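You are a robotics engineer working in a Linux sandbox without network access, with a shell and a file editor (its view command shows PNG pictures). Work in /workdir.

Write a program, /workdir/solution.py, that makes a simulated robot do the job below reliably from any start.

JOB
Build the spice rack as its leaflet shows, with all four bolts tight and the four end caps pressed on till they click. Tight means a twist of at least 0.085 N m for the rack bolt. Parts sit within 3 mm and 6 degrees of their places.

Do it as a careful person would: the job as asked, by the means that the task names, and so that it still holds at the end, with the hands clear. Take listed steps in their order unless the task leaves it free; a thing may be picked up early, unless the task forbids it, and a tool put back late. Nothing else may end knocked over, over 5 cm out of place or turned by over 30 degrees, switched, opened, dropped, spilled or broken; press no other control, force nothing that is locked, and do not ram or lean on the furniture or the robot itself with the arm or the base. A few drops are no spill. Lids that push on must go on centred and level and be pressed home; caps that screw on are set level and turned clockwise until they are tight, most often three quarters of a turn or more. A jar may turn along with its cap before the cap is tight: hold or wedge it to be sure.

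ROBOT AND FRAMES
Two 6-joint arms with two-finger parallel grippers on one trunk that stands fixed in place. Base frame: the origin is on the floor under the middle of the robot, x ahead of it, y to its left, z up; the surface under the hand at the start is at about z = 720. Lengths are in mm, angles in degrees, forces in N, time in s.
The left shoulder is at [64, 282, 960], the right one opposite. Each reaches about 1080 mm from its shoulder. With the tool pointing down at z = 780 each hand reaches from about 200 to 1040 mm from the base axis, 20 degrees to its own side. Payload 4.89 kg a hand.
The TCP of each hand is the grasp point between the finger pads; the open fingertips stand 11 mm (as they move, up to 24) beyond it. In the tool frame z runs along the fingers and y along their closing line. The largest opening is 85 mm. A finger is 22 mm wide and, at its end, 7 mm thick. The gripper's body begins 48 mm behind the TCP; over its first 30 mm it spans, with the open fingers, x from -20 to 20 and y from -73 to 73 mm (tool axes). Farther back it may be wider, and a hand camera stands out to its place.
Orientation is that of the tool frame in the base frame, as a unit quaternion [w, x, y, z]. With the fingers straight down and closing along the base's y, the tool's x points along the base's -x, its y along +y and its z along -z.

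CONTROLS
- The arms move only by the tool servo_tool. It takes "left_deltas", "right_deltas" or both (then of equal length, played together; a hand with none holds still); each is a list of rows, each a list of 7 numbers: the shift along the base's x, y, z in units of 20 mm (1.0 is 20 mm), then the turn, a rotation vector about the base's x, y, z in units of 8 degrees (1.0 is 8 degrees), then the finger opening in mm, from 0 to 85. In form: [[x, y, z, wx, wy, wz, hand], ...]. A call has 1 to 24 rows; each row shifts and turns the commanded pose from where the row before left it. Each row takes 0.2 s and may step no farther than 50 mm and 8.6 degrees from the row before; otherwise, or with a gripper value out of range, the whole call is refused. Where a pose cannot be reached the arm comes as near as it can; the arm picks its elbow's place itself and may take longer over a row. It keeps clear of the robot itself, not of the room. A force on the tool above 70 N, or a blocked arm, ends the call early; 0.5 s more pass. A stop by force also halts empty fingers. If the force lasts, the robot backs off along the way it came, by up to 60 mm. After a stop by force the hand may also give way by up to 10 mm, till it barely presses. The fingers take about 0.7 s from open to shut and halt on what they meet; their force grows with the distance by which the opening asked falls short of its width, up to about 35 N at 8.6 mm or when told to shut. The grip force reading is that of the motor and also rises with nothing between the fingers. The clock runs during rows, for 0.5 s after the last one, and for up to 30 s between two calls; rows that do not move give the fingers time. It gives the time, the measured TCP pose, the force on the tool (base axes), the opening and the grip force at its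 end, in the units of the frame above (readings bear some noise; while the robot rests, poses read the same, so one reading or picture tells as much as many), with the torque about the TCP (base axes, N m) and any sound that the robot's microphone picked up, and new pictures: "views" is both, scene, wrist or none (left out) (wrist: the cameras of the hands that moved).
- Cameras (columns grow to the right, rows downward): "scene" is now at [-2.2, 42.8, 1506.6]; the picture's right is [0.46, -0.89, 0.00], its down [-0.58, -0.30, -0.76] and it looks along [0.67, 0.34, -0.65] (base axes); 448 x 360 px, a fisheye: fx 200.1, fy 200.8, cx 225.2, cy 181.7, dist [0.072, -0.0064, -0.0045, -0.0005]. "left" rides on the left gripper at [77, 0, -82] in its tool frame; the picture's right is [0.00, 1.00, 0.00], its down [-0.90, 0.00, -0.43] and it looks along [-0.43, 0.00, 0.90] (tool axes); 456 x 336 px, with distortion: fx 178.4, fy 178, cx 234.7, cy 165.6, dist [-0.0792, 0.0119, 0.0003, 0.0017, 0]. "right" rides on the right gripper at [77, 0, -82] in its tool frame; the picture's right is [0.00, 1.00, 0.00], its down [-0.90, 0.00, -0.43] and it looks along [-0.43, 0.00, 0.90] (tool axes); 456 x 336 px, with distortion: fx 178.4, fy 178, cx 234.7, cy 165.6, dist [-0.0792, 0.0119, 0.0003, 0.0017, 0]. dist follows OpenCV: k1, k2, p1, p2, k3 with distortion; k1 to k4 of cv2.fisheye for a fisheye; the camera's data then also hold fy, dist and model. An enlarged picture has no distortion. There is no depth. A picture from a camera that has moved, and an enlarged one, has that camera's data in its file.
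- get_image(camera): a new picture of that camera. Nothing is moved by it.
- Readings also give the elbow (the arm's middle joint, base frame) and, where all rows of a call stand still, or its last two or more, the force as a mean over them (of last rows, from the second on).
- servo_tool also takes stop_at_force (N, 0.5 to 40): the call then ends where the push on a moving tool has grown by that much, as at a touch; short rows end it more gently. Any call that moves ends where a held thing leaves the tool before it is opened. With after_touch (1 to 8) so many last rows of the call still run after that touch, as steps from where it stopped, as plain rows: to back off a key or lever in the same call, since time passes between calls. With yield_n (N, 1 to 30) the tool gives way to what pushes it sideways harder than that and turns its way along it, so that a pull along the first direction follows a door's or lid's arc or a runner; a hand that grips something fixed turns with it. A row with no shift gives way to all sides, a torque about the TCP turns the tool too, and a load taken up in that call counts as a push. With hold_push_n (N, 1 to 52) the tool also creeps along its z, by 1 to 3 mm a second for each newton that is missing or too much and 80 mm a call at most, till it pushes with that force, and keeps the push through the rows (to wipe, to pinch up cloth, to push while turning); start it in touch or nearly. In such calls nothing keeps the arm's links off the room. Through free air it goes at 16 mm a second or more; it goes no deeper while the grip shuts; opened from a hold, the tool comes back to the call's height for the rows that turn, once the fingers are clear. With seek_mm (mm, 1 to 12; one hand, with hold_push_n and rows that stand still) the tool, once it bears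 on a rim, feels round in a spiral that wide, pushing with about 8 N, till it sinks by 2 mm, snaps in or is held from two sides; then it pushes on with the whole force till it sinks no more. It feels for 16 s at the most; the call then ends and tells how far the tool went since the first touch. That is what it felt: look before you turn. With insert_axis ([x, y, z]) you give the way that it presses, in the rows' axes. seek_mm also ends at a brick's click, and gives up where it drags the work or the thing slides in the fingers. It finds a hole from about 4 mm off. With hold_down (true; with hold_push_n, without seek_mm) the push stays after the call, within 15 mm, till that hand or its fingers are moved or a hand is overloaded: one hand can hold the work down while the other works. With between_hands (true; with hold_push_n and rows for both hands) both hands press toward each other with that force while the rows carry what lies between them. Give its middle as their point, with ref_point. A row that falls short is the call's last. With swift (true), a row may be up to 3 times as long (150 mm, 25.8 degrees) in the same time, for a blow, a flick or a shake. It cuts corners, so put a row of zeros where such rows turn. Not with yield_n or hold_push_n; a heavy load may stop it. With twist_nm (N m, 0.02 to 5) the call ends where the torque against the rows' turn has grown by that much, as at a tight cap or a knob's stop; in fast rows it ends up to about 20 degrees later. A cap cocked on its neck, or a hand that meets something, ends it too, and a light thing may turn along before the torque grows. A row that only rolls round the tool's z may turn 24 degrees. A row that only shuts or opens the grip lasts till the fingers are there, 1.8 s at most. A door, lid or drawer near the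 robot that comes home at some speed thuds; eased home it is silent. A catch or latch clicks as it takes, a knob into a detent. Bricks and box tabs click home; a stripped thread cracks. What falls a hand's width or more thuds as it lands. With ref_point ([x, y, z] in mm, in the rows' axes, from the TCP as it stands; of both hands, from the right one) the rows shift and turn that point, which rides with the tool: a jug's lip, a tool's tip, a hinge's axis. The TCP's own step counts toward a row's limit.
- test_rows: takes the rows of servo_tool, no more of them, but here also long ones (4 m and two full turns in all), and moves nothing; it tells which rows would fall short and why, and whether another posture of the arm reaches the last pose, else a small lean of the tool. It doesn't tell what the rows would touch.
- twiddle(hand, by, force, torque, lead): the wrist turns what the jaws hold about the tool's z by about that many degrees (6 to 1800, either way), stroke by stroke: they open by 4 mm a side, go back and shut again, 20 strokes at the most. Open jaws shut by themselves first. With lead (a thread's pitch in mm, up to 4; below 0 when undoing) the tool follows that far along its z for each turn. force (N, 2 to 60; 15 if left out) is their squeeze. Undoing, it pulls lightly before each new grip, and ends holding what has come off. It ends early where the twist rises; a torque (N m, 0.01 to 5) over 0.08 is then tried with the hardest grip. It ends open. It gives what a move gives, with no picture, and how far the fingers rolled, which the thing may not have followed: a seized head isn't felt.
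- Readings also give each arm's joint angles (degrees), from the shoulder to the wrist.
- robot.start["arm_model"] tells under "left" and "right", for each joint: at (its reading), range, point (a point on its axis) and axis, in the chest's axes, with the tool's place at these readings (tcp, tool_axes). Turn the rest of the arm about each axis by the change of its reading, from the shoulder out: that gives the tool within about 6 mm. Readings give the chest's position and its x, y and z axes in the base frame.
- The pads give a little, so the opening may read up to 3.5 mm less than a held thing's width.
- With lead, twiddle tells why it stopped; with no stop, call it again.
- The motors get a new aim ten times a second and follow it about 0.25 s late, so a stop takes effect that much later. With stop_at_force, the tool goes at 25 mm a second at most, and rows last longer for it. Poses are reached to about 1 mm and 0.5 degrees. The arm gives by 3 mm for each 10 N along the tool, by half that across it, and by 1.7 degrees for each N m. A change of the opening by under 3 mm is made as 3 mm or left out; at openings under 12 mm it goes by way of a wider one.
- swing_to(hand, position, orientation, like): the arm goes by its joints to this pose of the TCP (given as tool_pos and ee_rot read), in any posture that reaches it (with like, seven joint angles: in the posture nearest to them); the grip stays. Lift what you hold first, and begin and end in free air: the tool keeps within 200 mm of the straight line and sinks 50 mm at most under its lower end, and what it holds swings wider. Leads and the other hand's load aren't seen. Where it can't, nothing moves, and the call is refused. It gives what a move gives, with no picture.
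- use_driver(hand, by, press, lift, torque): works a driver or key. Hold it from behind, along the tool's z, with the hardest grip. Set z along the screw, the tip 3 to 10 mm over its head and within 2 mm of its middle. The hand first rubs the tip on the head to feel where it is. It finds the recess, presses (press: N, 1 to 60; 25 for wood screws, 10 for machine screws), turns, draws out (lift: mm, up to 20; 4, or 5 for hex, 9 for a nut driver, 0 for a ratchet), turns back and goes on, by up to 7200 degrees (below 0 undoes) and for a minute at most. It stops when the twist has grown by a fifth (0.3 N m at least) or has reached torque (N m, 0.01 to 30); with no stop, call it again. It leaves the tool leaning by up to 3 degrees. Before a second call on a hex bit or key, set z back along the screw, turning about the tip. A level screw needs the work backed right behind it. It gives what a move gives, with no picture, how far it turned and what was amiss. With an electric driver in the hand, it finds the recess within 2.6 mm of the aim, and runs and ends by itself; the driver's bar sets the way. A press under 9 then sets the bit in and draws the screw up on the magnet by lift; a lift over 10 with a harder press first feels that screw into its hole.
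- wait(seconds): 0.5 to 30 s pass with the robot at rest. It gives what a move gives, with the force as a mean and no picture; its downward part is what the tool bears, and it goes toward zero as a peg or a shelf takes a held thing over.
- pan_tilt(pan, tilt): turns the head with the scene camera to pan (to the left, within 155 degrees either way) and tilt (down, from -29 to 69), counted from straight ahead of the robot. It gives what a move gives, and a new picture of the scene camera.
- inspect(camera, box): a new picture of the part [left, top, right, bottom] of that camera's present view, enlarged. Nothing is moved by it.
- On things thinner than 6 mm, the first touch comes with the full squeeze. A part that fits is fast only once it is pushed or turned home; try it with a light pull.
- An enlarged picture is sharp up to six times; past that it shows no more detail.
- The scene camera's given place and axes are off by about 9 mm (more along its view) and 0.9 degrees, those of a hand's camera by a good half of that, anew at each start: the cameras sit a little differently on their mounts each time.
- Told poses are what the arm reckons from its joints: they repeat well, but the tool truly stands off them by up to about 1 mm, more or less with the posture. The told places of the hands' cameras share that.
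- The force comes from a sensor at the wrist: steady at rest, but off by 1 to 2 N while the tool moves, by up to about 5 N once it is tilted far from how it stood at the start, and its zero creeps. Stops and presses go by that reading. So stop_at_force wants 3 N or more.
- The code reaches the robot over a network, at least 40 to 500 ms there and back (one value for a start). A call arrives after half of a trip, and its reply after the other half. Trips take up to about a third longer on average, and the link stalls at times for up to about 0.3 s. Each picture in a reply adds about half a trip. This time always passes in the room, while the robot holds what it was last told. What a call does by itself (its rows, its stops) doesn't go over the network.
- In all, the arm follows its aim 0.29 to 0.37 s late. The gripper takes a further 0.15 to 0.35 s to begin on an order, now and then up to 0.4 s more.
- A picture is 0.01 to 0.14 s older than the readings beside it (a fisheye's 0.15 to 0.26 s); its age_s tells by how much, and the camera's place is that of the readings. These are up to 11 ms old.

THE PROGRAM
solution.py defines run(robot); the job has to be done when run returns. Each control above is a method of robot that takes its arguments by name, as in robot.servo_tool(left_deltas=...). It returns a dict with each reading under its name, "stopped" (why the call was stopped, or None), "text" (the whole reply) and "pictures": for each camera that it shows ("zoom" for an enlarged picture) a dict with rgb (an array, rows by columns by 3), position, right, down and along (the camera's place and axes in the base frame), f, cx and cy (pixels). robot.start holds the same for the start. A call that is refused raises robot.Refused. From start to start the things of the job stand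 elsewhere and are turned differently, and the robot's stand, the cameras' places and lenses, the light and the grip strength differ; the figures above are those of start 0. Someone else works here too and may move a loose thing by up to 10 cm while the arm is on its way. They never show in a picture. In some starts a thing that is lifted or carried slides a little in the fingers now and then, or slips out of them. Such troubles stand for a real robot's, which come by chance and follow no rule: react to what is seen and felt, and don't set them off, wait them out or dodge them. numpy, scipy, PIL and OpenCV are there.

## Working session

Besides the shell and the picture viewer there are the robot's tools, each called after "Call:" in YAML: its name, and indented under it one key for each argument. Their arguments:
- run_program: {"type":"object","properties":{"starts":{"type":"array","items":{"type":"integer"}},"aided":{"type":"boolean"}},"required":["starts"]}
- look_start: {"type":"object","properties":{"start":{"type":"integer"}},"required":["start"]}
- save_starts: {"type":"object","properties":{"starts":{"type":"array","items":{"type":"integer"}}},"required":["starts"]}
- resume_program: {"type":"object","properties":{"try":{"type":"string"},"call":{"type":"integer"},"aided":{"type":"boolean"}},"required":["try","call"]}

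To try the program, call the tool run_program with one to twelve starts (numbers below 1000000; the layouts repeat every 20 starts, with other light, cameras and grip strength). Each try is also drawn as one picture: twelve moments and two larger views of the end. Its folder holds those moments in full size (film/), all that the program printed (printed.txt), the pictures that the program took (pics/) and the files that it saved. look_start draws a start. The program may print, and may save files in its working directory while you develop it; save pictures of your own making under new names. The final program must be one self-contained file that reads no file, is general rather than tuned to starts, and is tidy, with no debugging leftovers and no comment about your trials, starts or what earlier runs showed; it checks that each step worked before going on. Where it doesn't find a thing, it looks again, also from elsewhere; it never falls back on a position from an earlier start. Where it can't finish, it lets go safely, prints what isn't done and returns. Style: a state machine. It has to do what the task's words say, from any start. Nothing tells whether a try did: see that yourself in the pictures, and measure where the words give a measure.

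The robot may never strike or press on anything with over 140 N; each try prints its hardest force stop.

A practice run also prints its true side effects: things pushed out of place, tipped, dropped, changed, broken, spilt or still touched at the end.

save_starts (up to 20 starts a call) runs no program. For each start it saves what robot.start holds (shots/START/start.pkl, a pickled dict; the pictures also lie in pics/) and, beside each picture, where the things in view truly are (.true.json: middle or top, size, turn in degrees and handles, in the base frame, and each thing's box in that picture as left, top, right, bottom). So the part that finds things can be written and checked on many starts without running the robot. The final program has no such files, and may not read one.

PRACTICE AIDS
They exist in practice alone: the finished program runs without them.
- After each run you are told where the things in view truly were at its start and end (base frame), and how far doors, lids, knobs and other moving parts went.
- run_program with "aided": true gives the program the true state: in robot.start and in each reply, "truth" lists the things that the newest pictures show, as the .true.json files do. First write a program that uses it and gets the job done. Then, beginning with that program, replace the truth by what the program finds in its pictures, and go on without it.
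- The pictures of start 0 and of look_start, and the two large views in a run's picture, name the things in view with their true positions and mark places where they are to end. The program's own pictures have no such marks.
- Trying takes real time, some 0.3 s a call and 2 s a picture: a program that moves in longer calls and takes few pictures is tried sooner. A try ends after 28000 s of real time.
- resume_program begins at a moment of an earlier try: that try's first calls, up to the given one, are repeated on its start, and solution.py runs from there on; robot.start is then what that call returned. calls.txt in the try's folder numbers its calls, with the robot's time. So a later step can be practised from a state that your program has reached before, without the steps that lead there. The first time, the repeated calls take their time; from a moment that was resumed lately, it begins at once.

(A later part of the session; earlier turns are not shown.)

```bash
cd /workdir && cat src/3_arms.py src/4_kit.py
```

```text
# ---------------------------------------------------------------- arms

class Links:
    """The lengths of an arm, taken from its model, to tell how far it has to stretch."""

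    def __init__(self, start, side):
        model = start["arm_model"][side]
        point, axis, tcp = np.array(model["point"]), np.array(model["axis"]), np.array(model["tcp"])
        across = axis[1]

        def in_plane(v):
            return float(np.linalg.norm(v - across * (v @ across)))

        self.shoulder = point[0] + start["chest position"]
        self.span = in_plane(point[3] - point[1]) + in_plane(point[4] - point[3])
        self.offset = float((point[5] - point[0]) @ across)
        self.wrist = abs(float((tcp - point[5]) @ axis[5]))
        self.hand = abs(float((tcp - point[5]) @ axis[6]))

    def wrist_joints(self, pose):
        """The middles of the three wrist joints at this tool pose, from the hand back."""
        centre = pose((0, 0, -self.hand))
        x, y, _ = centre - self.shoulder
        pan = math.atan2(y, x) - math.asin(self.offset / max(math.hypot(x, y), abs(self.offset)))
        across = np.array([-math.sin(pan), math.cos(pan), 0])
        forward = np.cross(pose.rot[:, 2], across)
        bend = centre - self.wrist * forward / np.linalg.norm(forward)
        return np.array([centre, bend, bend - self.offset * across])

    def roll(self, pose):
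        """The turn of the last joint at this tool pose, when it is reached from yaw 0."""
        centre, bend, _ = self.wrist_joints(pose)
        x, y, _ = (bend - centre) @ pose.rot
        return wrap(pose.yaw - math.degrees(math.atan2(y, x))) - pose.yaw

    def slack(self, pose):
        """How many mm the arm could stretch beyond this tool pose."""
        return self.span - float(np.linalg.norm(self.wrist_joints(pose)[-1] - self.shoulder))


@functools.cache
def hand_points(opening):
    """Points on the outside of the hand in the tool frame; those behind the fingers stand off a little."""
    half = opening / 2
    back, along_x, along_y = np.array([
        (0, 11, half + 7), (7, 11, half + 7), (8, 11, half + 13.5), (38, 11, half + 13.5), (45, 16, half + 30),
        (65, 23, 50 + opening / 4), (95, 26, 71 + opening / 10), (115, 34, 71), (135, 46, 51), (220, 55, 55)]).T
    points = []
    for depth in (0, 4, 7, *range(8, 220, 6)):
        x, y = np.interp(depth, back, along_x), np.interp(depth, back, along_y)
        z = tip_reach(opening) - depth
        across = np.linspace(half if depth < 45 else 0, y, 3 if depth < 45 else 7)
        for side in (-1, 1):
            points += [(u, side * y, z) for u in np.linspace(-x, x, 5)]
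            points += [(u, side * v, z) for u in (-x, x) for v in across[:-1]]
    camera = itertools.product(np.linspace(30, 105, 7), np.linspace(-28, 28, 5), (-68, -90, -112))
    return np.array([*points, *camera])


class Arm:
    """One arm with its gripper and camera. Heights count from the kit's board, as this arm feels it."""

    def __init__(self, robot, side):
        self.robot, self.side = robot, side
        self.reply = robot.start
        self.links = Links(robot.start, side)
        self.lens = robot.start["pictures"][side]
        self.level = BOARD_HEIGHT
        self.mount = np.zeros(6)
        self.calibrated = False
        self.clicks = 0
        self.camera = self.pose.inverse() @ camera_pose(self.lens).shifted(z=-self.level)
        self.aim = self.pose
        self.grip = min(85.0, self.read("opening"))

    def read(self, name):
        return self.reply[f"{self.side}_{name}"]

    @property
    def pose(self):
        w, x, y, z = self.read("ee_rot")
        return Pose(self.read("tool_pos"), Rotation.from_quat([x, y, z, w]).as_matrix()).shifted(z=-self.level)

    def slack(self, pose):
        return self.links.slack(pose.shifted(z=self.level))

    def wrist_joints(self, pose):
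        return self.links.wrist_joints(pose.shifted(z=self.level)) - (0, 0, self.level)

    def outward(self, point):
        way = (point - self.links.shoulder) * (1, 1, 0)
        return way / np.linalg.norm(way)

    def leaning(self, pose, pivot, slack=20.0):
        """The pose, leant about the pivot as far as the arm needs to reach it."""
        axis = np.cross(self.outward(pose.pos), (0, 0, 1))
        for angle in range(0, 41, 2):
            leant = pose.turned(pivot, axis * angle)
            if self.slack(leant) >= slack:
                return leant
        raise OutOfReach(f"the {self.side} arm does not reach {np.round(pose.pos)}")

    def drawn_in(self, pose):
        """The pose, drawn toward the shoulder as far as the arm needs to reach it."""
        while self.slack(pose) < 3:
            pose = pose.shifted(*-4 * self.outward(pose.pos))
        return pose

    def play(self, poses, **options):
        """Go through these poses, one a row. Gives the reason of a stop, or None."""
        for first in range(0, len(poses), 24):
            rows = []
            for pose in poses[first:first + 24]:
                rows.append([*(pose.pos - self.aim.pos) / 20, *turn_vector(pose.rot @ self.aim.rot.T) / 8, self.grip])
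                self.aim = pose
            self.reply = self.robot.servo_tool(**{f"{self.side}_deltas": np.array(rows).tolist()}, **options)
            self.clicks += bool(re.search("heard:.*(snap|click)", self.reply["text"]))
            if stop := self.reply["stopped"]:
                self.aim = self.pose
                if "left the tool" in stop:
                    raise Slipped("the part left the fingers")
                return stop
        return None

    def line(self, targets, step):
        """Poses along straight lines; the wrist turns through yaw 0, never through 180."""
        poses, last = [], self.aim
        for target in targets:
            ends = [np.r_[p.pos, p.yaw, turn_vector(hand_at(0, 0, 0, p.yaw).rot.T @ p.rot)] for p in (last, target)]
            change = ends[1] - ends[0]
            turning = abs(change[3]) + np.linalg.norm(change[4:])
            count = max(1, math.ceil(np.linalg.norm(change[:3]) / step), math.ceil(turning / 8))
            for k in range(1, count + 1):
                v = ends[0] + change * k / count
                poses.append(self.drawn_in(Pose(v[:3], hand_at(0, 0, 0, v[3]).rot @ turn(v[4:]))))
            last = target
        return poses

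    def move(self, *targets, step=40.0):
        """A move through free air."""
        for _ in range(2):
            poses = self.line(targets, step)
            if stop := self.play(poses + poses[-1:]):
                raise Trouble(f"a move was cut short: {stop}")
            if np.linalg.norm(self.pose.pos - targets[-1].pos) < 3:
                return
            self.aim, targets = self.pose, targets[-1:]
        raise Trouble(f"the {self.side} arm did not get to {np.round(targets[-1].pos)}")

    def travel(self, target, height):
        """Up to the height, across and down to the target."""
        above = [self.drawn_in(p.at_height(height)) for p in (self.aim, target) if p.pos[2] < height - 1]
        self.move(*above, target)

    def settle(self, target, within=0.4, lever=0.0):
        """Come down to the target anew till the readings agree; the arm ignores very small orders."""
        trim = np.zeros(3)
        for _ in range(4):
            miss = (target.pos - self.pose.pos) * (1, 1, 0)
            twist = math.radians(abs(wrap(target.yaw - self.pose.yaw)))
            if np.linalg.norm(miss) <= within and twist * lever <= 1.3 * within:
                break
            trim += 0.5 * miss
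            aim = target.shifted(*trim)
            self.move(Pose(aim.pos + (0, 0, 3), turn([0, 0, 1.2 if lever else 0]) @ aim.rot), aim)

        self.grip = opening
        self.play([self.aim])
        return self.read("opening")

    def feel_down(self, z, force=4.0, step=1.5, way=np.array([0, 0, 1])):
        """Go slowly down to this height; true if something pushed back by that force on the way."""
        end = self.aim.shifted(*way * (z - self.aim.pos[2]) / way[2])
        return self.play(self.line([end], step), stop_at_force=force) is not None

    def twiddle(self, **options):
        self.reply = self.robot.twiddle(hand=self.side, **options)
        self.aim, self.grip = self.pose, min(85.0, self.read("opening"))
        return self.reply

    def look(self, points, margin):
        """An enlarged picture of the region around these points."""
        around = np.reshape(points, (-1, 1, 3)) + plane_grid(margin, margin, margin).reshape(-1, 3)
        local = (self.pose @ self.camera @ nudge(self.mount)).inverse()(around.reshape(-1, 3))
        flat = np.clip(local[:, :2] / np.maximum(local[:, 2:], 1.0), -1.6, 1.6)
        r2, (k1, k2) = (flat ** 2).sum(1, keepdims=True), self.lens["dist"][:2]
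        pixels = (self.lens["cx"], self.lens["cy"]) + self.lens["f"] * flat * (1 + k1 * r2 + k2 * r2 ** 2)
        size = np.array(self.lens["rgb"].shape[1::-1])
        low, high = np.clip(pixels.min(0), 0, size), np.clip(pixels.max(0), 0, size)
        extent = size * np.clip(((high - low) / size).max(), 1 / 6, 1)
        low = np.clip((low + high - extent) / 2, 0, size - extent)
        box = [int(round(v)) for v in (*low, *(low + extent))]
        hand = hand_points(round(self.read("opening")))
        fingers = [self.pose(hand[(side * hand[:, 1] > 5) & (hand[:, 2] > -50)]) for side in (-1, 1)]
        return View(self.robot.inspect(camera=self.side, box=box)["pictures"]["zoom"], self.level, self.mount, fingers)


# ---------------------------------------------------------------- the kit
# The rack's frame lies on the board under the middle of the base, with y along the rack.
# A part's frame lies in the middle of its top, with x along it and y along the fingers' closing line.

PIN = Spot("light", 1, 0, 2.9, 5.5)
HOLE = Spot("wood", -1, 0, 3.5, 6.5)
RING = Spot("light", 1, 4.0, 5.5, 8.0)
HEAD = Spot("light", 1, 0, 4.8, 8.0)


@dataclass(eq=False)
class Rest:
    """One way in which a part can lie."""
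    roll: float        # about its x axis
    height: float      # of its origin over what it lies on
    period: int        # turn about the vertical after which it looks the same
    outline: list
    use: str = "bare"  # "held" or "pegged" in its holder, "bare" on the board, on the lower "slats", or to "tip" over

    def pose(self):
        """The part over the point on which it lies."""
        rot = turn([self.roll, 0, 0])
        x, y, _ = rot @ middle_of(self.outline)
        return Pose((-x, -y, self.height), rot)

    def size(self):
        return np.ptp(self.pose(corners_of(self.outline)), axis=0)


@dataclass(eq=False)
class Grasp:
    tool: Pose         # in the part's frame
    width: float
    opening: float     # of the fingers as they come down
    cost: float = 0.0
    rough: bool = False  # the part may turn in the fingers, so that this only does for moving it aside

    @property
    def least(self):
        """The opening that is read at least while the part is held."""
        return 3.0 if self.rough else self.width - 3.5


@dataclass(eq=False)
class Kind:
    """What is known of one sort of part; lengths are in its own frame."""
    name: str
    look: str          # the channel in which it is high
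    boxes: list        # the room that it takes
    rests: list        # the first is that in its holder
    on_rack: list      # its outline against the dark rack
    in_hand: list      # and as the camera sees it in the fingers,
    shown: list        # round these points
    entry: float       # height over its seat at which it can first touch
    leeway: float      # height over its seat up to which it may be let go
    lever: float       # distance of its fitting ends from the middle
    alike: list        # turns that leave it the same
    grasps: list       # of the upright part
    rescues: list = field(default_factory=list)  # grasps that turn it from one rest to another
    twins: list = field(default_factory=list)    # turns about its centre that hardly change its outline
    drop: float = 0.0  # height from which a rescue lets it slide into its holder

    @property
    def long(self):
        return self.lever > 60

    @property
    def large(self):
        return self.look in ("wood", "dark")

    def points(self):
        return np.concatenate([lattice(box, 9) for box in self.boxes])

    def centre(self):
        return self.points.mean(0)

    def core(self):
        """Some points well within the part."""
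        points = np.concatenate([lattice(box - 0.4 * np.ptp(box, axis=0).min() * np.sign(box - box.mean(0)) / 2, 7)
                                 for box in self.boxes])
        return np.random.default_rng(0).permutation(points)[:160]


def yaws(step):
    return [Pose(yaw=angle) for angle in range(0, 360, step)]


def grasps(width, openings, *tools):
    return [Grasp(tool, width, opening, 20 * k) for k, opening in enumerate(openings) for tool in tools]


def from_above(width, openings, depth, leans, shifts=(0,)):
    """Grasps with the lower corner of the fingertips at the depth; the first opening and shift are preferred."""
    found = []
    for lean, shift in itertools.product(leans, shifts):
        tool = tips_at(shift + np.clip(0.3 * lean, -4, 4), 0, 11 * math.sin(math.radians(abs(lean))) - depth, lean)
        for grasp in grasps(width, openings, tool @ Pose((0, 0, tip_reach(0) - tip_reach(width)))):
            found.append(replace(grasp, cost=grasp.cost + 0.4 * abs(shift - shifts[0])))
    return found


def pinches(outline, pose):
    """Rough grasps straight down on a small part that lies at this pose, from all sides."""
    corners, found = pose(corners_of(outline)), []
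    for turned in yaws(15):
        local = turned.inverse()(corners)
        low, high = local.min(0), local.max(0)
        (x, y, _), width = (low + high) / 2, high[1] - low[1]
        for shift, z in itertools.product((0, -7, 7), (low[2] + 1, high[2] - 7)):
            tool = pose.inverse() @ turned @ tips_at(x + shift, y, z)
            found.append(Grasp(tool, width, width + 3.5, 25 + width + abs(shift) + z - low[2], rough=True))
    return found


def rod_piece(radius, start, end):
    return Solid(circles((radius, start), (radius, end))[:, [2, 0, 1]], "glint")


SLAT_BODY = [Solid(rounded(108, 9, 14, 0.8), "wood")]
SLAT_HOLES = [disc(x, 0, 0, 3.5, -1) for x in (-90, 90)]
SLAT = Kind("slat", "wood", [block(108, 9, (-14, 0))],
            [Rest(0, 14, 180, SLAT_BODY + SLAT_HOLES), Rest(90, 9, 180, SLAT_BODY, "tip")],
            SLAT_BODY, SLAT_BODY, shown=[(-108, 0, 0), (-50, 0, 0)], entry=11, leeway=5.5, lever=90, alike=yaws(180),
            grasps=from_above(18, (27, 22), 7, range(-16, 1, 4), (-6, -45, 45, -85, 85)),
            twins=[(roll, 0, 0) for roll in range(30, 360, 30)])

FRAME_RINGS = [(-18, 0, 0), (18, 0, 0)]
FRAME_TOPS = RING.solids(FRAME_RINGS)
FRAME_BARS = [block(41, 9.25, (-18, 0)), block(41, 9.25, (-82, -64))]
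FRAME_POSTS = [block(9.25, 9.25, (-122, 23)) + (x, 0, 0) for x in (-50, 50)]
FRAME_PRONGS = [block(2.9, 9.25, (23, 38)) + (x, 0, 0) for x in (-56.35, -43.65, 43.65, 56.35)]
FRAME_BODY = [Solid(box, "dark") for box in FRAME_BARS + FRAME_POSTS + FRAME_PRONGS]
FRAME_FLAT_GRASPS = [replace(grasp, tool=Pose((x, 9.25, z), turn([-90, 0, 0])) @ turned @ grasp.tool)
                     for x, z, first in ((0, -9, 0), (0, -73, 0), (-50, -41, 1), (50, -41, 1))
                     for turned in yaws(90)[first::2] for grasp in from_above(18.5, (30,), 15, (0, 20, -20))]
FRAME = Kind("side frame", "dark", FRAME_BARS + [block(9.25, 9.25, (-122, 38)) + (x, 0, 0) for x in (-50, 50)],
             [Rest(0, 122, 180, FRAME_TOPS, "pegged"), Rest(0, 122, 180, FRAME_BODY + FRAME_TOPS),
              Rest(90, 9.25, 360, FRAME_BODY, "slats")],
             FRAME_TOPS, FRAME_TOPS, shown=[(18, 0, 0), (-50, 0, 38)], entry=22, leeway=6, lever=50,
             alike=yaws(180), twins=[(0, 180, 0)], grasps=from_above(18.5, (36,), 17, range(-24, 25, 3)),
             rescues=grasps(18.5, (32, 24), *(Pose((x, 0, 0), yaw=90) @ tips_at(side * depth, 0, 19, side * lean)
                                              for x in (-50, 50) for side in (-1, 1)
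                                              for depth, lean in ((2.5, 60), (0.2, 45)))) + FRAME_FLAT_GRASPS)

SHELF_PINS = [(x, y, 15.3) for x in (-90, 90) for y in (-17, 17)]
SHELF_TOPS = [disc(*pin, 2.7, 1) for pin in SHELF_PINS]
SHELF_BOXES = [block(148.5, 39.5, (-9, 0)), block(121, (-39.5, -36.5), (0, 12)), block(121, (36.5, 39.5), (0, 12))]
SHELF_BODY = [Solid(box, "dark") for box in SHELF_BOXES]
SHELF = Kind("upper shelf", "dark", SHELF_BOXES, [Rest(0, 9, 180, SHELF_TOPS, "held"), Rest(0, 9, 180, SHELF_BODY + SHELF_TOPS)],
             SHELF_TOPS, SHELF_TOPS, shown=SHELF_PINS[:2], entry=44, leeway=6, lever=135, alike=yaws(180),
             twins=[(180, 0, 0)],
             grasps=from_above(79, (85,), 2, range(-12, 1, 4), (0, -45, 45)))

BOLT_BODY = [Solid(circles((5, 0), (5, -6)), "glint"), Solid(circles((3, -6), (3, -16.5), (2.5, -17)), "glint")]
BOLT = Kind("bolt", "glint", [block(5, 5, (-6, 0)), block(3, 3, (-17, -6))],
            [Rest(0, 6, 1, [Solid(circles((4.8, 0)), "wood", -1)], "held"), Rest(77, 6.2, 360, BOLT_BODY),
             Rest(180, 0, 1, BOLT_BODY[::-1], "tip")],
            [disc(0, 0, 0, 4.7, 1)], [disc(0, 0, 0, 4.7, 1), disc(0, 0, 0, 3.0, -1)], shown=[(0, 0, 0), (0, 0, -17)],
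            entry=5.5, leeway=1.2, lever=0, alike=yaws(15), drop=6.5,
            grasps=from_above(10, (18, 14), 5.2, range(0, 19, 3)),
            rescues=grasps(10, (20, 14), tips_at(-5.2, 0, -7.05, 25), tips_at(4.4, 0, -4, 77), tips_at(-4.4, 0, -4, -77)))

ROD_COLLARS = [rod_piece(6, 120.3 * end, 124.5 * end) for end in (-1, 1)]
ROD_ENDS = ROD_COLLARS + [rod_piece(3, a * end, b * end) for a, b in ((70, 119), (126, 144.5)) for end in (-1, 1)]
ROD = Kind("guard rod", "glint", [block(144.5, 3, 3), block((-124.5, -120.3), 6, 6), block((120.3, 124.5), 6, 6)],
           [Rest(0, 6, 180, ROD_ENDS, "held"), Rest(0, 6, 180, [rod_piece(3, -144.5, 144.5), *ROD_COLLARS])],
           ROD_ENDS, ROD_ENDS, shown=[(-140, 0, 0), (-100, 0, 0)], entry=18, leeway=4.5, lever=130,
           alike=[flip @ Pose(rot=turn([roll, 0, 0])) for flip in yaws(180) for roll in range(-25, 26, 5)],
           grasps=from_above(6, (15, 12), 5, [0], (-30, 0, 30, -60, 60)),
           rescues=from_above(6, (15, 12), 5, [0], (-107, 107)))

CAP_TOP = [Solid(rounded(9.25, 9.25, 11.6, 1.5), "teal")]
CAP_BODY = CAP_TOP + [Solid(np.r_[block(7, 7, (-16.5, -11.6)), block(5.6, 5.6, (-19, -18))], "teal")]
CAP = Kind("end cap", "teal", [block(9.25, 9.25, (-19, 0))],
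           [Rest(0, 11.6, 90, CAP_TOP, "held"), Rest(0, 19, 90, CAP_BODY), Rest(90, 9.25, 360, CAP_BODY),
            Rest(180, 0, 90, CAP_BODY)],
           CAP_TOP, CAP_TOP, shown=[(0, 0, 0), (0, 0, -19)], entry=6, leeway=3, lever=10, alike=yaws(90), drop=2.5,
           grasps=from_above(18.5, (29, 23), 8.5, range(-21, 22, 3)),
           rescues=grasps(18.5, (29, 23), tips_at(-1.5, 0, -8, 30), tips_at(1.5, 0, -7, -150), tips_at(5, 0, -5.8, 90),
                          tips_at(-5, 0, -5.8, -90), tips_at(0, 0, -3, 180)))

# Where the board holds the parts; each is searched for round there before it is taken.
STOCK = [*((SLAT, Pose((-165 + 36 * k, 295, 20), yaw=90)) for k in range(5)),
         *((FRAME, Pose((72, y, 122))) for y in (260, 350)),
         (SHELF, Pose((-140, 0, 17), yaw=90)),
         *((BOLT, Pose((-160 + 35 * k, -365, 22))) for k in range(4)),
         *((ROD, Pose((-20, y, 19))) for y in (-200, -240)),
         *((CAP, Pose((-155 + 48 * k, -302, 22))) for k in range(4))]
BOARD = block((-190, 148), 418, (-15, 0))
FIXTURES = {
    "plain": [BOARD, block(1000, 1000, (-80, -15)),                                              # table
              block((170, 400), 270, (0, 100)), block((210, 400), 270, (0, 330))],               # leaflet
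    "dark": [block(65, 150, (0, 8)), *(block(2, 121, (0, 20)) + (x, 0, 0) for x in (-63, 63))],  # base
    "wood": [*(block(4.5, 90, (0, 14)) + (x, 0, 0) for x in (-71.5, 71.5)),                      # holders
             *(block(40, 5, (0, 14)) + (0, y, 0) for y in (-157, 157)),
             *(block((-183, -3), 5, (0, 6)) + (0, y, 0) for y in (245, 345)),
             *(block((-183, -97), 6, (0, 8)) + (0, y, 0) for y in (-60, 60)),
             *(block(7, 7, (0, 14)) + (x, y, 0) for x in (22, 122) for y in (260, 350)),
             *(block(4, (-255, -187), (0, 22)) + (x, 0, 0) for x in (-110, 70)),
             block((-178, -40), (-378, -353), (0, 16)), block((-174, 5), (-318, -287), (0, 10.4)),
             block((50, 90), (-353, -317), (0, 45)), block((58, 82), (-368, -302), (45, 102))]}  # hex key
BOLT_TRAVEL, CAP_TRAVEL = 5.6, 1.3


@dataclass
class Job:
    """One thing to do: an action on a part of a kind at a seat, and the marks by which the rack is found for it."""
    action: str
    kind: Kind
    seat: Pose
    spot: Spot
    marks: list


def leaflet():
    """The jobs in the leaflet's order; within a step, the seats farthest from the stock come first."""
    lower, upper = (34, 0, -34), (17, -17)
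    ends = (135, -135)

    def pairs(xs, y, z):
        return [(x, side * y, z) for x in xs for side in (-1, 1)]

    jobs = [Job("fit", SLAT, Pose((x, 0, 27), yaw=90), PIN, pairs(lower[k:], 90, 23.3)) for k, x in enumerate(lower)]
    jobs += [Job("fit", FRAME, Pose((0, y, 130)), HOLE, pairs(lower, 90, 27)) for y in ends[::-1]]
    jobs += [Job("fit", SHELF, Pose((0, 0, 133), yaw=90), RING, pairs((18, -18), 135, 130))]
    for action in ("fit", "tighten"):
        jobs += [Job(action, BOLT, Pose((x, y, 139 + BOLT_TRAVEL)), PIN, pairs(upper, 90, 148.3))
                 for y in ends for x in (18, -18)]
    jobs += [Job("fit", SLAT, Pose((x, 0, 152), yaw=90), PIN, pairs(upper[k:], 90, 148.3)) for k, x in enumerate(upper)]
    jobs += [Job("fit", ROD, Pose((x, 0, 156), yaw=90), HEAD, pairs((18, -18), 135, 139)) for x in (50, -50)]
    for y in ends:
        jobs += [Job(action, CAP, Pose((x, y, 179.6 + CAP_TRAVEL)), HEAD, [(18, y, 139), (-18, y, 139)])
                 for action in ("fit", "press") for x in (50, -50)]
    return jobs


def board_pattern(points):
    """How dark and how wooden the full board is at these points of the rack's frame."""
    def covers(pose, box):
        local = pose.inverse()(points)[..., :2]
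        return np.all((local > box[0, :2]) & (local < box[-1, :2]), -1)

    dark = covers(Pose(), block(65, 150, 0)) | covers(Pose((-140, 0, 0)), block(40, 149, 0))
    wood = covers(Pose((-83, -302, 0)), block(92, 15, 0)) | covers(Pose((-108, -365, 0)), block(70, 13, 0))
    for kind, pose in STOCK:
        if kind is SLAT:
            wood |= covers(pose, block(108, 11, 0))
    return dark.astype(np.float32), wood.astype(np.float32), covers(Pose((-20, 0, 0)), block(170, 420, 0))


def find_board(view):
    """The rack's frame as the head camera sees it, and how well the picture matches."""
    cell, middle = 5.0, Pose((700, 0, 0))
    grid = middle(plane_grid(700, 900, cell)) + (0, 0, 14)
    light, wood = view.sample("light", grid), view.sample("wood", grid)
    best = (-1.0, middle)
    for angle in range(-30, 31, 2):
        dark, wooden, window = board_pattern(Pose(yaw=-angle)(plane_grid(380, 480, cell)))
        offset, score = peak((likeness(light, -dark, window) + likeness(wood, wooden, window)) / 2)
        if score > best[0]:
            best = (score, middle @ Pose((*offset * cell, 0), yaw=angle))
    return best[1], best[0]
```

```bash
cd /workdir && cat src/5_bench.py
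```

```text
# ---------------------------------------------------------------- the bench

@dataclass(eq=False)
class Part:
    kind: Kind
    pose: Pose
    rest: Rest
    home: Pose             # its place in its holder
    seat: Pose = None      # in the rack, once it is fitted
    state: str = "stock"   # "stock", "astray", "missing" (to be searched for) or "lost"
    failed: list = field(default_factory=list)  # places and grasps that did not work on it
    drags: int = 0

    @property
    def outline(self):
        return (self.rest if self.rest.roll else self.kind.rests[0]).outline


@dataclass
class Plan:
    """An arm's way with a part: the grasp, and the part's pose at the start and the goal as that grasp counts it."""
    arm: Arm
    part: Part
    grasp: Grasp
    start: Pose
    goal: Pose
    rest: Rest = None      # at the goal, if that is not the part's seat


class Bench:
    """Where the board, the rack and the parts are known to be, and the ways of moving the parts among them."""

    def __init__(self, pose):
        self.board = self.rack = pose
        self.aligned = False
        self.parts = [Part(kind, pose @ place, kind.rests[0], pose @ place) for kind, place in STOCK]

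    def move_board(self, pose):
        for part in self.parts:
            part.pose = part.home = pose @ self.board.inverse() @ part.home
        self.board = self.rack = pose

    def place_of(self, part):
        return self.rack @ part.seat if part.seat else part.pose

    def loose(self, kind, *states):
        return [part for part in self.parts if part.kind is kind and not part.seat and part.state in states]

    def known(self, without):
        return [part for part in self.parts if part is not without and part.state in ("stock", "astray")]

    def taken(self, part, pose):
        """Whether another part of this kind is known to lie there, or a long one along the same line."""
        middle, half = middle_of(part.kind.on_rack), part.kind.lever * part.kind.long
        ends = pose(middle + [(-half, 0, 0), (half, 0, 0)])
        for place in (self.place_of(other) for other in self.known(part) if other.kind is part.kind):
            along, across, up = Pose(place(middle), yaw=place.heading).inverse()(ends).T
            if abs(along.mean()) < half + 8 and np.abs(across).max() < 8 and abs(up.mean()) < 60:
                return True
        return False

    def in_rack(self, part):
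        """Whether some of the part is over the rack's base."""
        return bool(np.all(np.abs(self.rack.inverse()(part.pose(part.kind.points))[:, :2]) < (65, 150), 1).any())

    def things(self, without):
        """Pose, boxes and look of each known thing."""
        return [*((self.board, boxes, look) for look, boxes in FIXTURES.items()),
                *((self.place_of(part), part.kind.boxes, part.kind.look) for part in self.known(without))]

    def distance(self, points, without=None):
        """The least distance of these points from the known things; below zero within them."""
        least = math.inf
        for pose, boxes, _ in self.things(without):
            x, y, z = pose.inverse()(points).T
            for (x0, y0, z0), *_, (x1, y1, z1) in boxes:
                least = min(least, np.maximum.reduce([x0 - x, x - x1, y0 - y, y - y1, z0 - z, z - z1]).min())
        return least

    def discount(self, part, views):
        """Leave the known things out of these views, so that the part stands out."""
        scenery = [(pose(box), look) for pose, boxes, look in self.things(part) for box in boxes if look != "plain"]
        scenery.sort(key=lambda piece: piece[0][:, 2].max())
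        for view in views:
            view.discount(part.kind.look, scenery, self.board(lattice(BOARD * (1, 1, 0), 10)))

    def places_round(self, trail):
        """Places from which the table and the fitted shelf are searched: the trail, then the nearest to it first."""
        grid = [place for place in self.board(lattice(block((-160, 230), 455, 0), 130))
                if self.distance([place + (0, 0, 300)]) > 0]
        if any(part.kind is SHELF and part.seat for part in self.parts):
            grid += [*self.rack([(0, -65, 127), (0, 65, 127)])]
        places = []
        grid.sort(key=lambda place: min(apart(place, point) for point in trail))
        for place in [point * (1, 1, 0) for point in trail] + grid:
            if all(np.linalg.norm(place - other) > 40 for other in places):
                places.append(place)
        return places

    def can_lie(self, part, rest, pose):
        """Whether the part can be there: not within a known thing, and a small one sunk in only where a hole is."""
        if self.taken(part, pose):
            return False
        if rest.use != "held":
            return self.distance([pose(middle_of(rest.outline))], part) > 1
        holes = [other.home.pos for other in self.parts if other.kind is part.kind]
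        return part.kind.long or pose.pos[2] > 120 or any(np.linalg.norm(hole - pose.pos) < 10 for hole in holes)

    def identify(self, part, views, starts):
        """The best fit of the part to these views from pairs of a rest and a pose, with its rest."""
        fits = [(Fit(part.pose), part.rest)]

        def consider(rest, pose, vector, reach, handicap=0.0):
            fit = fit_outline(views, rest.outline, pose.turned(pose(middle_of(rest.outline)), vector), reach)
            if self.can_lie(part, rest, fit.pose):
                fits.append((replace(fit, score=fit.score - handicap), rest))
            return max(fits, key=lambda result: result[0].score)

        for rest, pose in starts:
            long, wide, _ = rest.size > 60
            reach = (3, 3, 22, 12 * wide, 10 * long, 0 if rest.period == 1 else 3 if long else 15)
            for angle in range(0, rest.period, 180 if long else 30):
                consider(rest, pose, (0, 0, angle), reach)
            for along in (-8, 8) if long else ():
                consider(rest, pose @ Pose((along, 0, 0)), (0, 0, 0), reach)
        upright, rest = max(fits, key=lambda result: result[0].score)
        if max(rest.size) < 60 and 0.45 < upright.share < 0.9:
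            for turned in yaws(90):
                consider(rest, upright.pose, turned((22, 0, 0)) @ Pose(yaw=-upright.pose.heading).rot,
                         (2, 2, 3, 12, 12, 8), 0.15)
        return max(fits, key=lambda result: result[0].score)

    def identify_large(self, part, views, middle, reach):
        """The best fit of a large part, at any slant within reach of this point, with its rest."""
        kind, fits = part.kind, [(Fit(part.pose), part.rest)]
        self.discount(part, views)
        bounds = [*((v - reach, v + reach) for v in middle[:2]), (-10, 210), (-20, 200), (-50, 50), (-200, 200)]
        region = fit_region(views, kind.boxes - kind.centre, kind.core - kind.centre, bounds)
        for twin in [(0, 0, 0), *kind.twins] if region.share > 0.1 else ():
            pose = region.pose @ Pose(rot=turn(twin)) @ Pose(-kind.centre)
            rest = min(reversed(kind.rests), key=lambda rest: abs(rest.roll - pose.angles[0]))
            if abs(rest.roll - pose.angles[0]) < 50:
                fits.append((fit_outline(views, rest.outline, pose, 5), rest))
        return max(fits, key=lambda result: result[0].score)

    def has_room(self, arm, tool, opening, margin, without=None):
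        """Whether hand and wrist can come down to this pose."""
        if self.distance(arm.wrist_joints(tool), without) < 65:
            return False
        points = tool(hand_points(round(opening)))
        return all(self.distance(points + back * way_out(tool), without) > margin for back in (0, 20, 45, 80))

    @staticmethod
    def holds(arm, kind, pose, grasp):
        """The ways to count the part's pose so that the arm reaches it with this grasp, with costs, cheapest first."""
        found = []
        for alike in kind.alike[:1] if grasp.rough else kind.alike:
            tool = pose @ alike @ grasp.tool
            if tool.tilt > 64 or abs(tool.yaw) > 172 or abs(arm.links.roll(tool)) > 160:
                continue
            if (slack := arm.slack(tool.shifted(z=kind.entry + 25))) > 4:
                cost = 0.25 * tool.tilt + 0.01 * tool.tilt ** 2 + 0.01 * abs(tool.yaw - 1) + 0.3 * max(0, 25 - slack)
                found.append((cost, pose @ alike))
        return sorted(found, key=lambda hold: hold[0])

    def choose_plan(self, starts, goal, arms, rest=None, rough=False):
        """The least strained way to bring one part from its start to the goal without touching anything, or None.

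        The first of the arms is preferred. With a rest, the goal is not the part's seat and more grasps will do.
        """
        def first_clear(arm, holds, part, grasp, opening):
            clear = (hold for hold in holds if self.has_room(arm, hold[1] @ grasp.tool, opening, 0.3, part))
            return next(clear, (math.inf, None))

        first, options = next(iter(starts)), []
        kind = first.kind
        grasps = kind.grasps + kind.rescues * bool(rest)
        if rough and rest.use == "bare" and kind.lever < 30:
            grasps += pinches(rest.outline, starts[first])
        for arm, grasp in itertools.product(arms, grasps):
            ends = self.holds(arm, kind, goal, grasp)
            for part, pose in starts.items() if ends else ():
                if begins := self.holds(arm, kind, pose, grasp):
                    failures = sum(1 + (np.linalg.norm(begins[0][1](grasp.tool.pos) - place) < 20) + (other is grasp)
                                   for place, other in part.failed)
                    extra = grasp.cost + 15 * failures + 1.5 * (arm is not arms[0])
                    extra += 0.002 * apart(pose.pos, goal.pos) + 0.01 * apart((pose.pos + goal.pos) / 2, arm.links.shoulder)
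                    options.append((begins[0][0] + ends[0][0] + extra, extra, arm, part, grasp, begins, ends))
        least, plan = math.inf, None
        for bound, extra, arm, part, grasp, begins, ends in sorted(options, key=lambda option: option[0]):
            if bound >= least:
                break
            start_cost, start = first_clear(arm, begins, part, grasp, grasp.opening)
            goal_cost, end = first_clear(arm, ends if start else [], part, grasp, grasp.width + 5)
            if start_cost + goal_cost + extra < least:
                least, plan = start_cost + goal_cost + extra, Plan(arm, part, grasp, start, end, rest)
        return plan

    def lay_downs(self, part, rest):
        """Poses in which the part can be laid down in this rest: its holder, and free places, the nearest first."""
        ways = [Pose(yaw=self.board.yaw + angle) @ rest.pose for angle in range(0, rest.period, 45)]
        if rest.use == "held":
            yield part.home.shifted(z=part.kind.drop)
        if rest.use == "slats":
            yield from (way.shifted(*self.rack((0, 20, 27))) for way in ways)
        spots, used = self.board(lattice(block((-150, 120), 390, 0), 30)) if rest.use == "bare" else [], []
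        for spot in sorted(spots, key=lambda spot: apart(spot, part.pose.pos)):
            if all(apart(spot, other) > 55 for other in used):
                poses = (way.shifted(*spot) for way in ways)
                if poses := [pose for pose in poses if self.is_free(pose(part.kind.points) * (1, 1, 0), part)]:
                    used.append(spot)
                    yield from poses

    def is_free(self, footprint, part):
        return self.on_board(footprint) and self.distance(footprint + (0, 0, 20), part) > 19

    def on_board(self, points):
        local = self.board.inverse()(points)[:, :2]
        return bool(np.all((local > BOARD[0, :2]) & (local < BOARD[-1, :2])))

    def rescue_plan(self, part, seat, arms):
        """A way to lay the part down in an earlier rest, or else somewhere from where it can go on; or None."""
        def leads_on(pose, rest):
            if not rest.roll:
                return self.choose_plan({part: pose}, seat, arms)
            return rest is not part.rest or any(self.choose_plan({part: pose}, goal, arms, earlier)
                                                for earlier, goal in stations)

        stations = []
        for rest in part.kind.rests[:part.kind.rests.index(part.rest) + 1]:
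            keep = rest.roll or not stations
            for goal in itertools.islice((pose for pose in self.lay_downs(part, rest) if leads_on(pose, rest)), 16):
                if plan := self.choose_plan({part: part.pose}, goal, arms, rest, rest is part.rest):
                    return plan
                stations += [(rest, goal)] * bool(keep and rest is not part.rest)
        return None

    def drag_path(self, part, arm):
        """A path for the shut fingertips that draws the part into the open or tips it over, or None."""
        rest, options = part.rest, []
        level = part.pose @ rest.pose.inverse()
        corners = rest.pose(rest.outline[0].corners)
        top = corners[corners[:, 2] > corners[:, 2].max() - 0.3]
        points = part.pose(part.kind.points)
        for heading, length in itertools.product(range(0, 360, 45), (14, 28)):
            way = Pose(yaw=heading)((1, 0, 0))
            if rest.use == "tip":
                pivot = way * (rest.pose(corners_of(rest.outline)) @ way).max()
                edge = Pose(top.mean(0) + way * ((top - top.mean(0)) @ way).max())
                path = [edge.turned(pivot, np.cross((0, 0, angle), way)).pos + 4.5 * way for angle in range(0, 61, 5)]
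                if np.linalg.norm(pivot) > 12:
                    continue
            else:
                path = np.linspace(top.mean(0), top.mean(0) + length * way, length // 2 + 1)
            shift = level.rot @ way * length
            tool = arm.leaning(Pose(level(path[0]), yaw=wrap(level.heading + heading + 90, 180)) @ tips_at(0, 0, 0),
                               level(path[0]), 10)
            tools = [tool.shifted(*level.rot @ (point - path[0])) for point in path]
            low = np.maximum(points, (-math.inf, -math.inf, points[:, 2].min() + 3))
            if all(self.distance(low + shift * share, part) > -1.5 for share in (0.3, 0.6, 1)) and all(
                    self.has_room(arm, tool.shifted(z=5), 0, 1, part) for tool in (tools[0], tools[-1])):
                high = np.maximum(points, (-math.inf, -math.inf, max(points[:, 2].max(), level.pos[2] + 16))) + shift
                room = min(self.distance(high, part), 14) + 20 * self.on_board(high.mean(0, keepdims=True) + shift)
                options.append((room - 0.05 * length, tools))
        options.sort(key=lambda option: -option[0])
        return options[part.drags % len(options)][1] if options else None
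```

```bash
cd /workdir && sed -n 1,300p src/6_job.py
```

```text
# ---------------------------------------------------------------- the work

CLEAR_HEIGHT = 228.0
APPROACH = 24.0
SEARCH_REACH = 70
MOST_ATTEMPTS = 16
TORQUES = (0.14, 0.12, 0.105)
TRIES = [(0, 0, 0), (1, 0, 0), (-1, 0, 0), (0, 1, 0), (0, -1, 0), (0, 0, 1), (0, 0, -1), (2, 0, 0), (-2, 0, 0)]
CALIBRATION_VIEWS = [(40, 0, 170, 0), (0, 30, 170, 90), (0, 0, 75, 90), (20, 80, 75, 0), (77, 0, 75, 0),
                     (20, -80, 75, 0), (0, 0, 75, -90), (0, -30, 170, -90)]


class Builder:
    """The state machine. Each state is a method that returns the next state."""

    def __init__(self, robot):
        self.robot = robot
        self.arms = [Arm(robot, "left"), Arm(robot, "right")]
        self.arm = None      # the one at work
        self.bench = None
        self.jobs = leaflet()
        self.attempts = 0    # at the present job
        self.plan = None
        self.held = None     # the part's pose in the tool's frame
        self.gap = 0.0       # by which the last part was felt to stand over its goal
        self.trail = []      # where a part was last known to be

    def run(self):
        state = self.find_kit
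        while state:
            try:
                state = state()
            except (Trouble, self.robot.Refused) as trouble:
                state = self.after_trouble(trouble)

    @property
    def job(self):
        return self.jobs[0]

    @property
    def seat(self):
        return self.bench.rack @ self.job.seat

    # ------------------------------------------------------------ the arms

    def use(self, arm):
        """Let this arm work, with the other one out of its way."""
        if self.arm not in (None, arm):
            self.park(self.arm)
        self.arm = arm

    def park(self, arm):
        arm.travel(hand_at(380, math.copysign(640, arm.links.shoulder[1]), 315), 315)

    def ready_arms(self):
        """The calibrated arms, the one at work first."""
        return sorted((arm for arm in self.arms if arm.calibrated), key=lambda arm: arm is not self.arm)

    def use_arm_for(self, point):
        self.use(max(self.ready_arms() or [self.arm], key=lambda arm: min(arm.slack(hand_at(*point)), 120)))

    def touch(self, place):
        """Feel for a top with the shut fingertips; gives its height over the place."""
        arm = self.arm
        tool = arm.leaning(place @ tips_at(0, 0, 0), place.pos, 15)
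        arm.grip = 0.0
        arm.travel(tool.shifted(z=40), CLEAR_HEIGHT if apart(arm.aim.pos, tool.pos) > 10 else 0)
        arm.move(tool.shifted(z=14))
        arm.feel_down(tool.pos[2] - 12)
        return arm.pose.pos[2] - tool.pos[2] - 7 * math.sin(math.radians(tool.tilt))

    def gauge(self, place):
        """Touch a top and lift the fingers off it again."""
        gap = self.touch(place)
        self.arm.move(self.arm.aim.shifted(z=40), step=15)
        return gap

    # ------------------------------------------------------------ seeing

    def overlook(self, centre, heading, height):
        """Bring the camera over a point, with the picture's columns along the heading or against it."""
        headings = sorted({wrap(heading), wrap(heading + 180)}, key=abs)
        for rise in range(0, 200, 25):
            for yaw in (yaw for yaw in headings if abs(yaw) < 110):
                tool = self.arm.leaning(Pose(centre, yaw=yaw) @ hand_at(60, 0, height + rise - 82), centre)
                if self.bench.has_room(self.arm, tool, self.arm.grip, 12):
                    return self.arm.travel(tool, CLEAR_HEIGHT)
        raise OutOfReach("there is no room to look")

    def view_of(self, outline, pose, reach=0, heading=0):
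        """Look down on the place of a part, with a long part's length across the picture."""
        corners = pose(corners_of(outline))
        middle = pose(middle_of(outline))
        radius = np.linalg.norm(corners - middle, axis=1).max()
        if radius > 60:
            heading += pose.heading + 90
        self.overlook(middle, heading, 135 + 0.45 * radius + 1.3 * reach)
        return self.arm.look(corners, 14 + reach)

    def measure(self, kind, outline, guess, reach, heading=0):
        """Look at a part that is expected within reach of the guess, on the same level."""
        turns = min(10.0, math.degrees(reach / kind.lever)) if kind.lever else 0
        view = self.view_of(outline, guess, heading=heading)
        return fit_outline([view], outline, guess, (reach, reach, 0, 0, 0, turns))

    def survey_rack(self):
        """Measure where the rack stands, by the marks of the present job; true if they were seen."""
        bench, spot, marks = self.bench, self.job.spot, np.array(self.job.marks, float)
        ends = [end for end in (marks[marks[:, 1] < 0], marks[marks[:, 1] > 0]) if len(end)]
        for reach in (0, 25, 110) if bench.aligned else (25, 110):
            rack = bench.rack
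            if reach:
                self.overlook(rack(marks.mean(0)), rack.yaw, 200 + reach)
                view = self.arm.look(rack(marks), reach + 10)
                rack, score = search_pattern(view, spot.solids(marks), rack, reach, reach / 4)[0]
                if score < 0.35:
                    continue
            seen = []
            for end in sorted(ends, key=lambda end: apart(rack(end[0]), self.arm.pose.pos)):
                self.overlook(rack(end.mean(0)), rack.yaw, 140)
                seen.append(spot.sightings(self.arm.look(rack(end), 16), end, rack, 6))
            if all(seen) and sum(map(len, seen)) >= max(2, 0.7 * len(marks)):
                rack, miss = fit_marks(sum(seen, []), rack)
                if miss < 0.8:
                    if not bench.aligned:
                        bench.move_board(rack)
                    bench.rack, bench.aligned = rack, True
                    return True
        return False

    def look_again(self, part):
        """Measure a part where it was; if it is not there, it is missing."""
        fit = self.measure(part.kind, part.outline, part.pose, 7)
        if fit.share > 0.6 and not self.bench.taken(part, fit.pose):
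            part.pose = fit.pose
        else:
            part.state = "missing"
            self.trail = [part.pose.pos]

    def views_round(self, part, middle, points):
        """Pictures of a place from three sides, as far as nothing is in the way. The camera is over it at first."""
        arm, top, views = self.arm, self.arm.aim, []
        height = (top @ arm.camera).pos[2] - middle[2]
        for angles in ((100, 70), (0, 30, -30), (-100, -70)):
            for angle in angles:
                tool = arm.leaning(top.shifted(*Pose(yaw=top.yaw + angle)((-0.6 * height, 0, 0))), middle)
                sight = np.linspace(middle, (tool @ arm.camera).pos, 30)[2:]
                if self.bench.distance(sight, part) > 3 and self.bench.has_room(arm, tool, arm.grip, 12):
                    arm.travel(tool, CLEAR_HEIGHT)
                    views.append(arm.look(points, 26))
                    break
        return views

    def examine(self, part, seen_as, guess):
        """Find out from several sides whether the part lies near the guess, and how. True if it does."""
        self.use_arm_for(guess.pos)
        self.arm.grip = 85.0
        above = self.view_of(seen_as.outline, guess, 12)
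        level, starts = guess @ seen_as.pose.inverse(), []
        for rest in part.kind.rests:
            if abs(rest.height - seen_as.height) < 50:
                pose = Pose(level.pos, yaw=level.heading) @ rest.pose
                pose, score = search_pattern(above, rest.outline, pose, 16, min(rest.period / 2, 1200 / rest.size.max()))[0]
                if score > 0.3 and not self.bench.taken(part, pose):
                    starts.append((score, rest, pose))
        if not starts:
            return False
        _, rest, pose = max(starts, key=lambda start: start[0])
        views = [above, *self.views_round(part, pose(middle_of(rest.outline)), pose(corners_of(rest.outline)))]
        fit, rest = self.bench.identify(part, views, [start[1:] for start in starts])
        if len(views) < 2 or fit.share < 0.9 - 0.07 * len(views):
            return False
        ground = fit.pose @ rest.pose.inverse()
        gap = self.bench.distance([ground.pos], part)
        rise = -gap if abs(gap) < 2 and ground.tilt > 172 else 0
        if part.kind is ROD:
            rise = self.gauge(Pose(fit.pose.pos + (0, 0, 3), yaw=wrap(fit.pose.heading, 180)))
            if rise < -11:
                return False
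        part.pose, part.rest, part.state = fit.pose.shifted(z=rise), rest, "astray"
        return True

    def trace(self, part, place):
        """Find a large part round this place however it lies, first from afar, then from near by. True if it is there."""
        kind, heading = part.kind, 0
        middle, points = place + (0, 0, 30), place + block(220, 220, 0)
        for reach, height in ((120, 340), (25, 240)):
            self.use_arm_for(middle)
            self.arm.grip = 85.0
            self.overlook(middle, heading, height)
            views = [self.arm.look(points, 25), *self.views_round(part, middle, points)]
            fit, rest = self.bench.identify_large(part, views, middle, reach)
            if len(views) < 2 or not fit.share:
                return False
            middle, points, heading = fit.pose(kind.centre), fit.pose(kind.points), fit.pose.heading + 90
        if fit.share < 0.55:
            return False
        part.pose = fit.pose.rolled(kind.centre, rest.roll) if kind is SLAT else fit.pose
        part.rest, part.state = rest, "astray"
        return True

    def search_at(self, part, place, tried):
        """Examine what looks like the part round this place, but for the spots already tried. True if it is found."""
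        rests, level = part.kind.rests, Pose(place + (0, 0, 6), yaw=part.pose.heading)
        self.use_arm_for(place)
        self.arm.grip = 85.0
        view = self.view_of(rests[0].outline, level @ rests[0].pose, SEARCH_REACH + 0.4 * part.kind.lever)
        finds = [(score, rest, pose) for rest in rests
                 for pose, score in search_pattern(view, rest.outline, level @ rest.pose, SEARCH_REACH, rest.period // 2)
                 if score > 0.4 and not self.bench.taken(part, pose)]
        for _, rest, pose in sorted(finds, key=lambda find: -find[0])[:8]:
            middle = pose(middle_of(rest.outline))
            if all(apart(middle, other) > 10 for other in tried):
                tried.append(middle)
                if self.examine(part, rest, pose):
                    return True
        return False

    def search(self, part, count):
        """Look for a part where it was, then at so many places round its trail. True if it is found."""
        large, tried = part.kind.large, []
        with contextlib.suppress(OutOfReach):
            if not large and self.examine(part, part.rest, part.pose):
                return True
        for place in self.bench.places_round(self.trail)[:count]:
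            with contextlib.suppress(OutOfReach):
                if self.trace(part, place) if large else self.search_at(part, place, tried):
                    return True
        return False

    # ------------------------------------------------------------ states: getting ready

    def find_kit(self):
        for arm in self.arms:
            self.park(arm)
        for pan, tilt in ((0, 48), (15, 42), (-15, 42), (0, 58)):
            height, width = self.robot.pan_tilt(pan=pan, tilt=tilt)["pictures"]["scene"]["rgb"].shape[:2]
            box = [round(v) for v in (0.12 * width, 0.22 * height, 0.88 * width, 0.78 * height)]
            view = View(self.robot.inspect(camera="scene", box=box)["pictures"]["zoom"], BOARD_HEIGHT)
            pose, score = find_board(view)
            if score > 0.5:
                self.bench = Bench(pose)
                return self.next_job
        raise Trouble("the kit is not seen")

    def calibrate(self):
        """Measure how the camera sits on the hand and how high the board is, at the rings of a side frame."""
        arm, bench, rings = self.arm, self.bench, np.array(FRAME_RINGS, float)
        frames = sorted((bench.place_of(part) for part in bench.parts if part.kind is FRAME),
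                        key=lambda pose: -arm.slack(hand_at(*pose.pos)))
        guess, seen, values = frames[(self.attempts - 1) // 2 % 2], [], np.zeros(10)

        def placed(v):
            return guess @ Pose(v[6:9], yaw=v[9])

        def misses(v):
            points = placed(v)(rings)
            return np.concatenate([(View(picture, arm.level, v[:6]).on_level(pixels, points[0, 2]) - points)[:, :2]
                                   for picture, pixels in seen]).ravel()

        def solve(height_weight):
            weights = np.array([0.02, 0.02, 0.02, 0.2, 0.2, 0.2, 0.003, 0.003, height_weight, 0.01])
            v = least_squares(lambda v: np.r_[misses(v), weights * v], values, loss="soft_l1", f_scale=0.3).x
            arm.mount = v[:6]
            return v

        arm.grip, arm.mount = 85.0, np.zeros(6)
        for x, y, z, yaw in CALIBRATION_VIEWS:
            pose = placed(values)
            arm.travel(arm.leaning(pose @ hand_at(x, y, z, yaw), pose.pos), 0 if seen else CLEAR_HEIGHT)
            reach = (44 if self.attempts < 4 else 90, 25, 12)[min(len(seen), 2)]
            view = arm.look(pose(rings), reach + 8)
            found, _ = max((search_pattern(view, FRAME.on_rack, pose.shifted(z=dz), reach, 6)[0]
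                            for dz in range(-12, 13, 4)), key=lambda result: result[1])
            pairs = RING.sightings(view, rings, found)
            if len(pairs) == 2:
                seen.append((view.picture, view.project([point for _, point in pairs])))
                values = solve(0.02)
            elif not seen:
                raise Trouble("the side frame is not seen")
        if len(seen) < len(CALIBRATION_VIEWS) - 1 or np.abs(misses(values)).max() > 1.5:
            raise Trouble("the pictures of the side frame do not agree")
        arm.grip = 10.0
        top = placed(values) @ tips_at(0, 0, 0)
        arm.move(top.shifted(z=70), top.shifted(z=14))
        if not arm.feel_down(top.pos[2] - 20):
            raise Trouble("the side frame is not felt")
        felt = arm.pose.pos[2] - tip_reach(0) - guess.pos[2]
        arm.move(top.shifted(z=70), step=20)
        arm.level += felt
        arm.aim = arm.aim.shifted(z=-felt)
        values[8] = 0
        shift = placed(solve(100.0)).pos - guess.pos
        if not bench.aligned:
            bench.move_board(bench.board.shifted(*shift[:2]))
        arm.calibrated, self.attempts = True, 0
        return self.next_job

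    def next_job(self):
        self.attempts += 1
```

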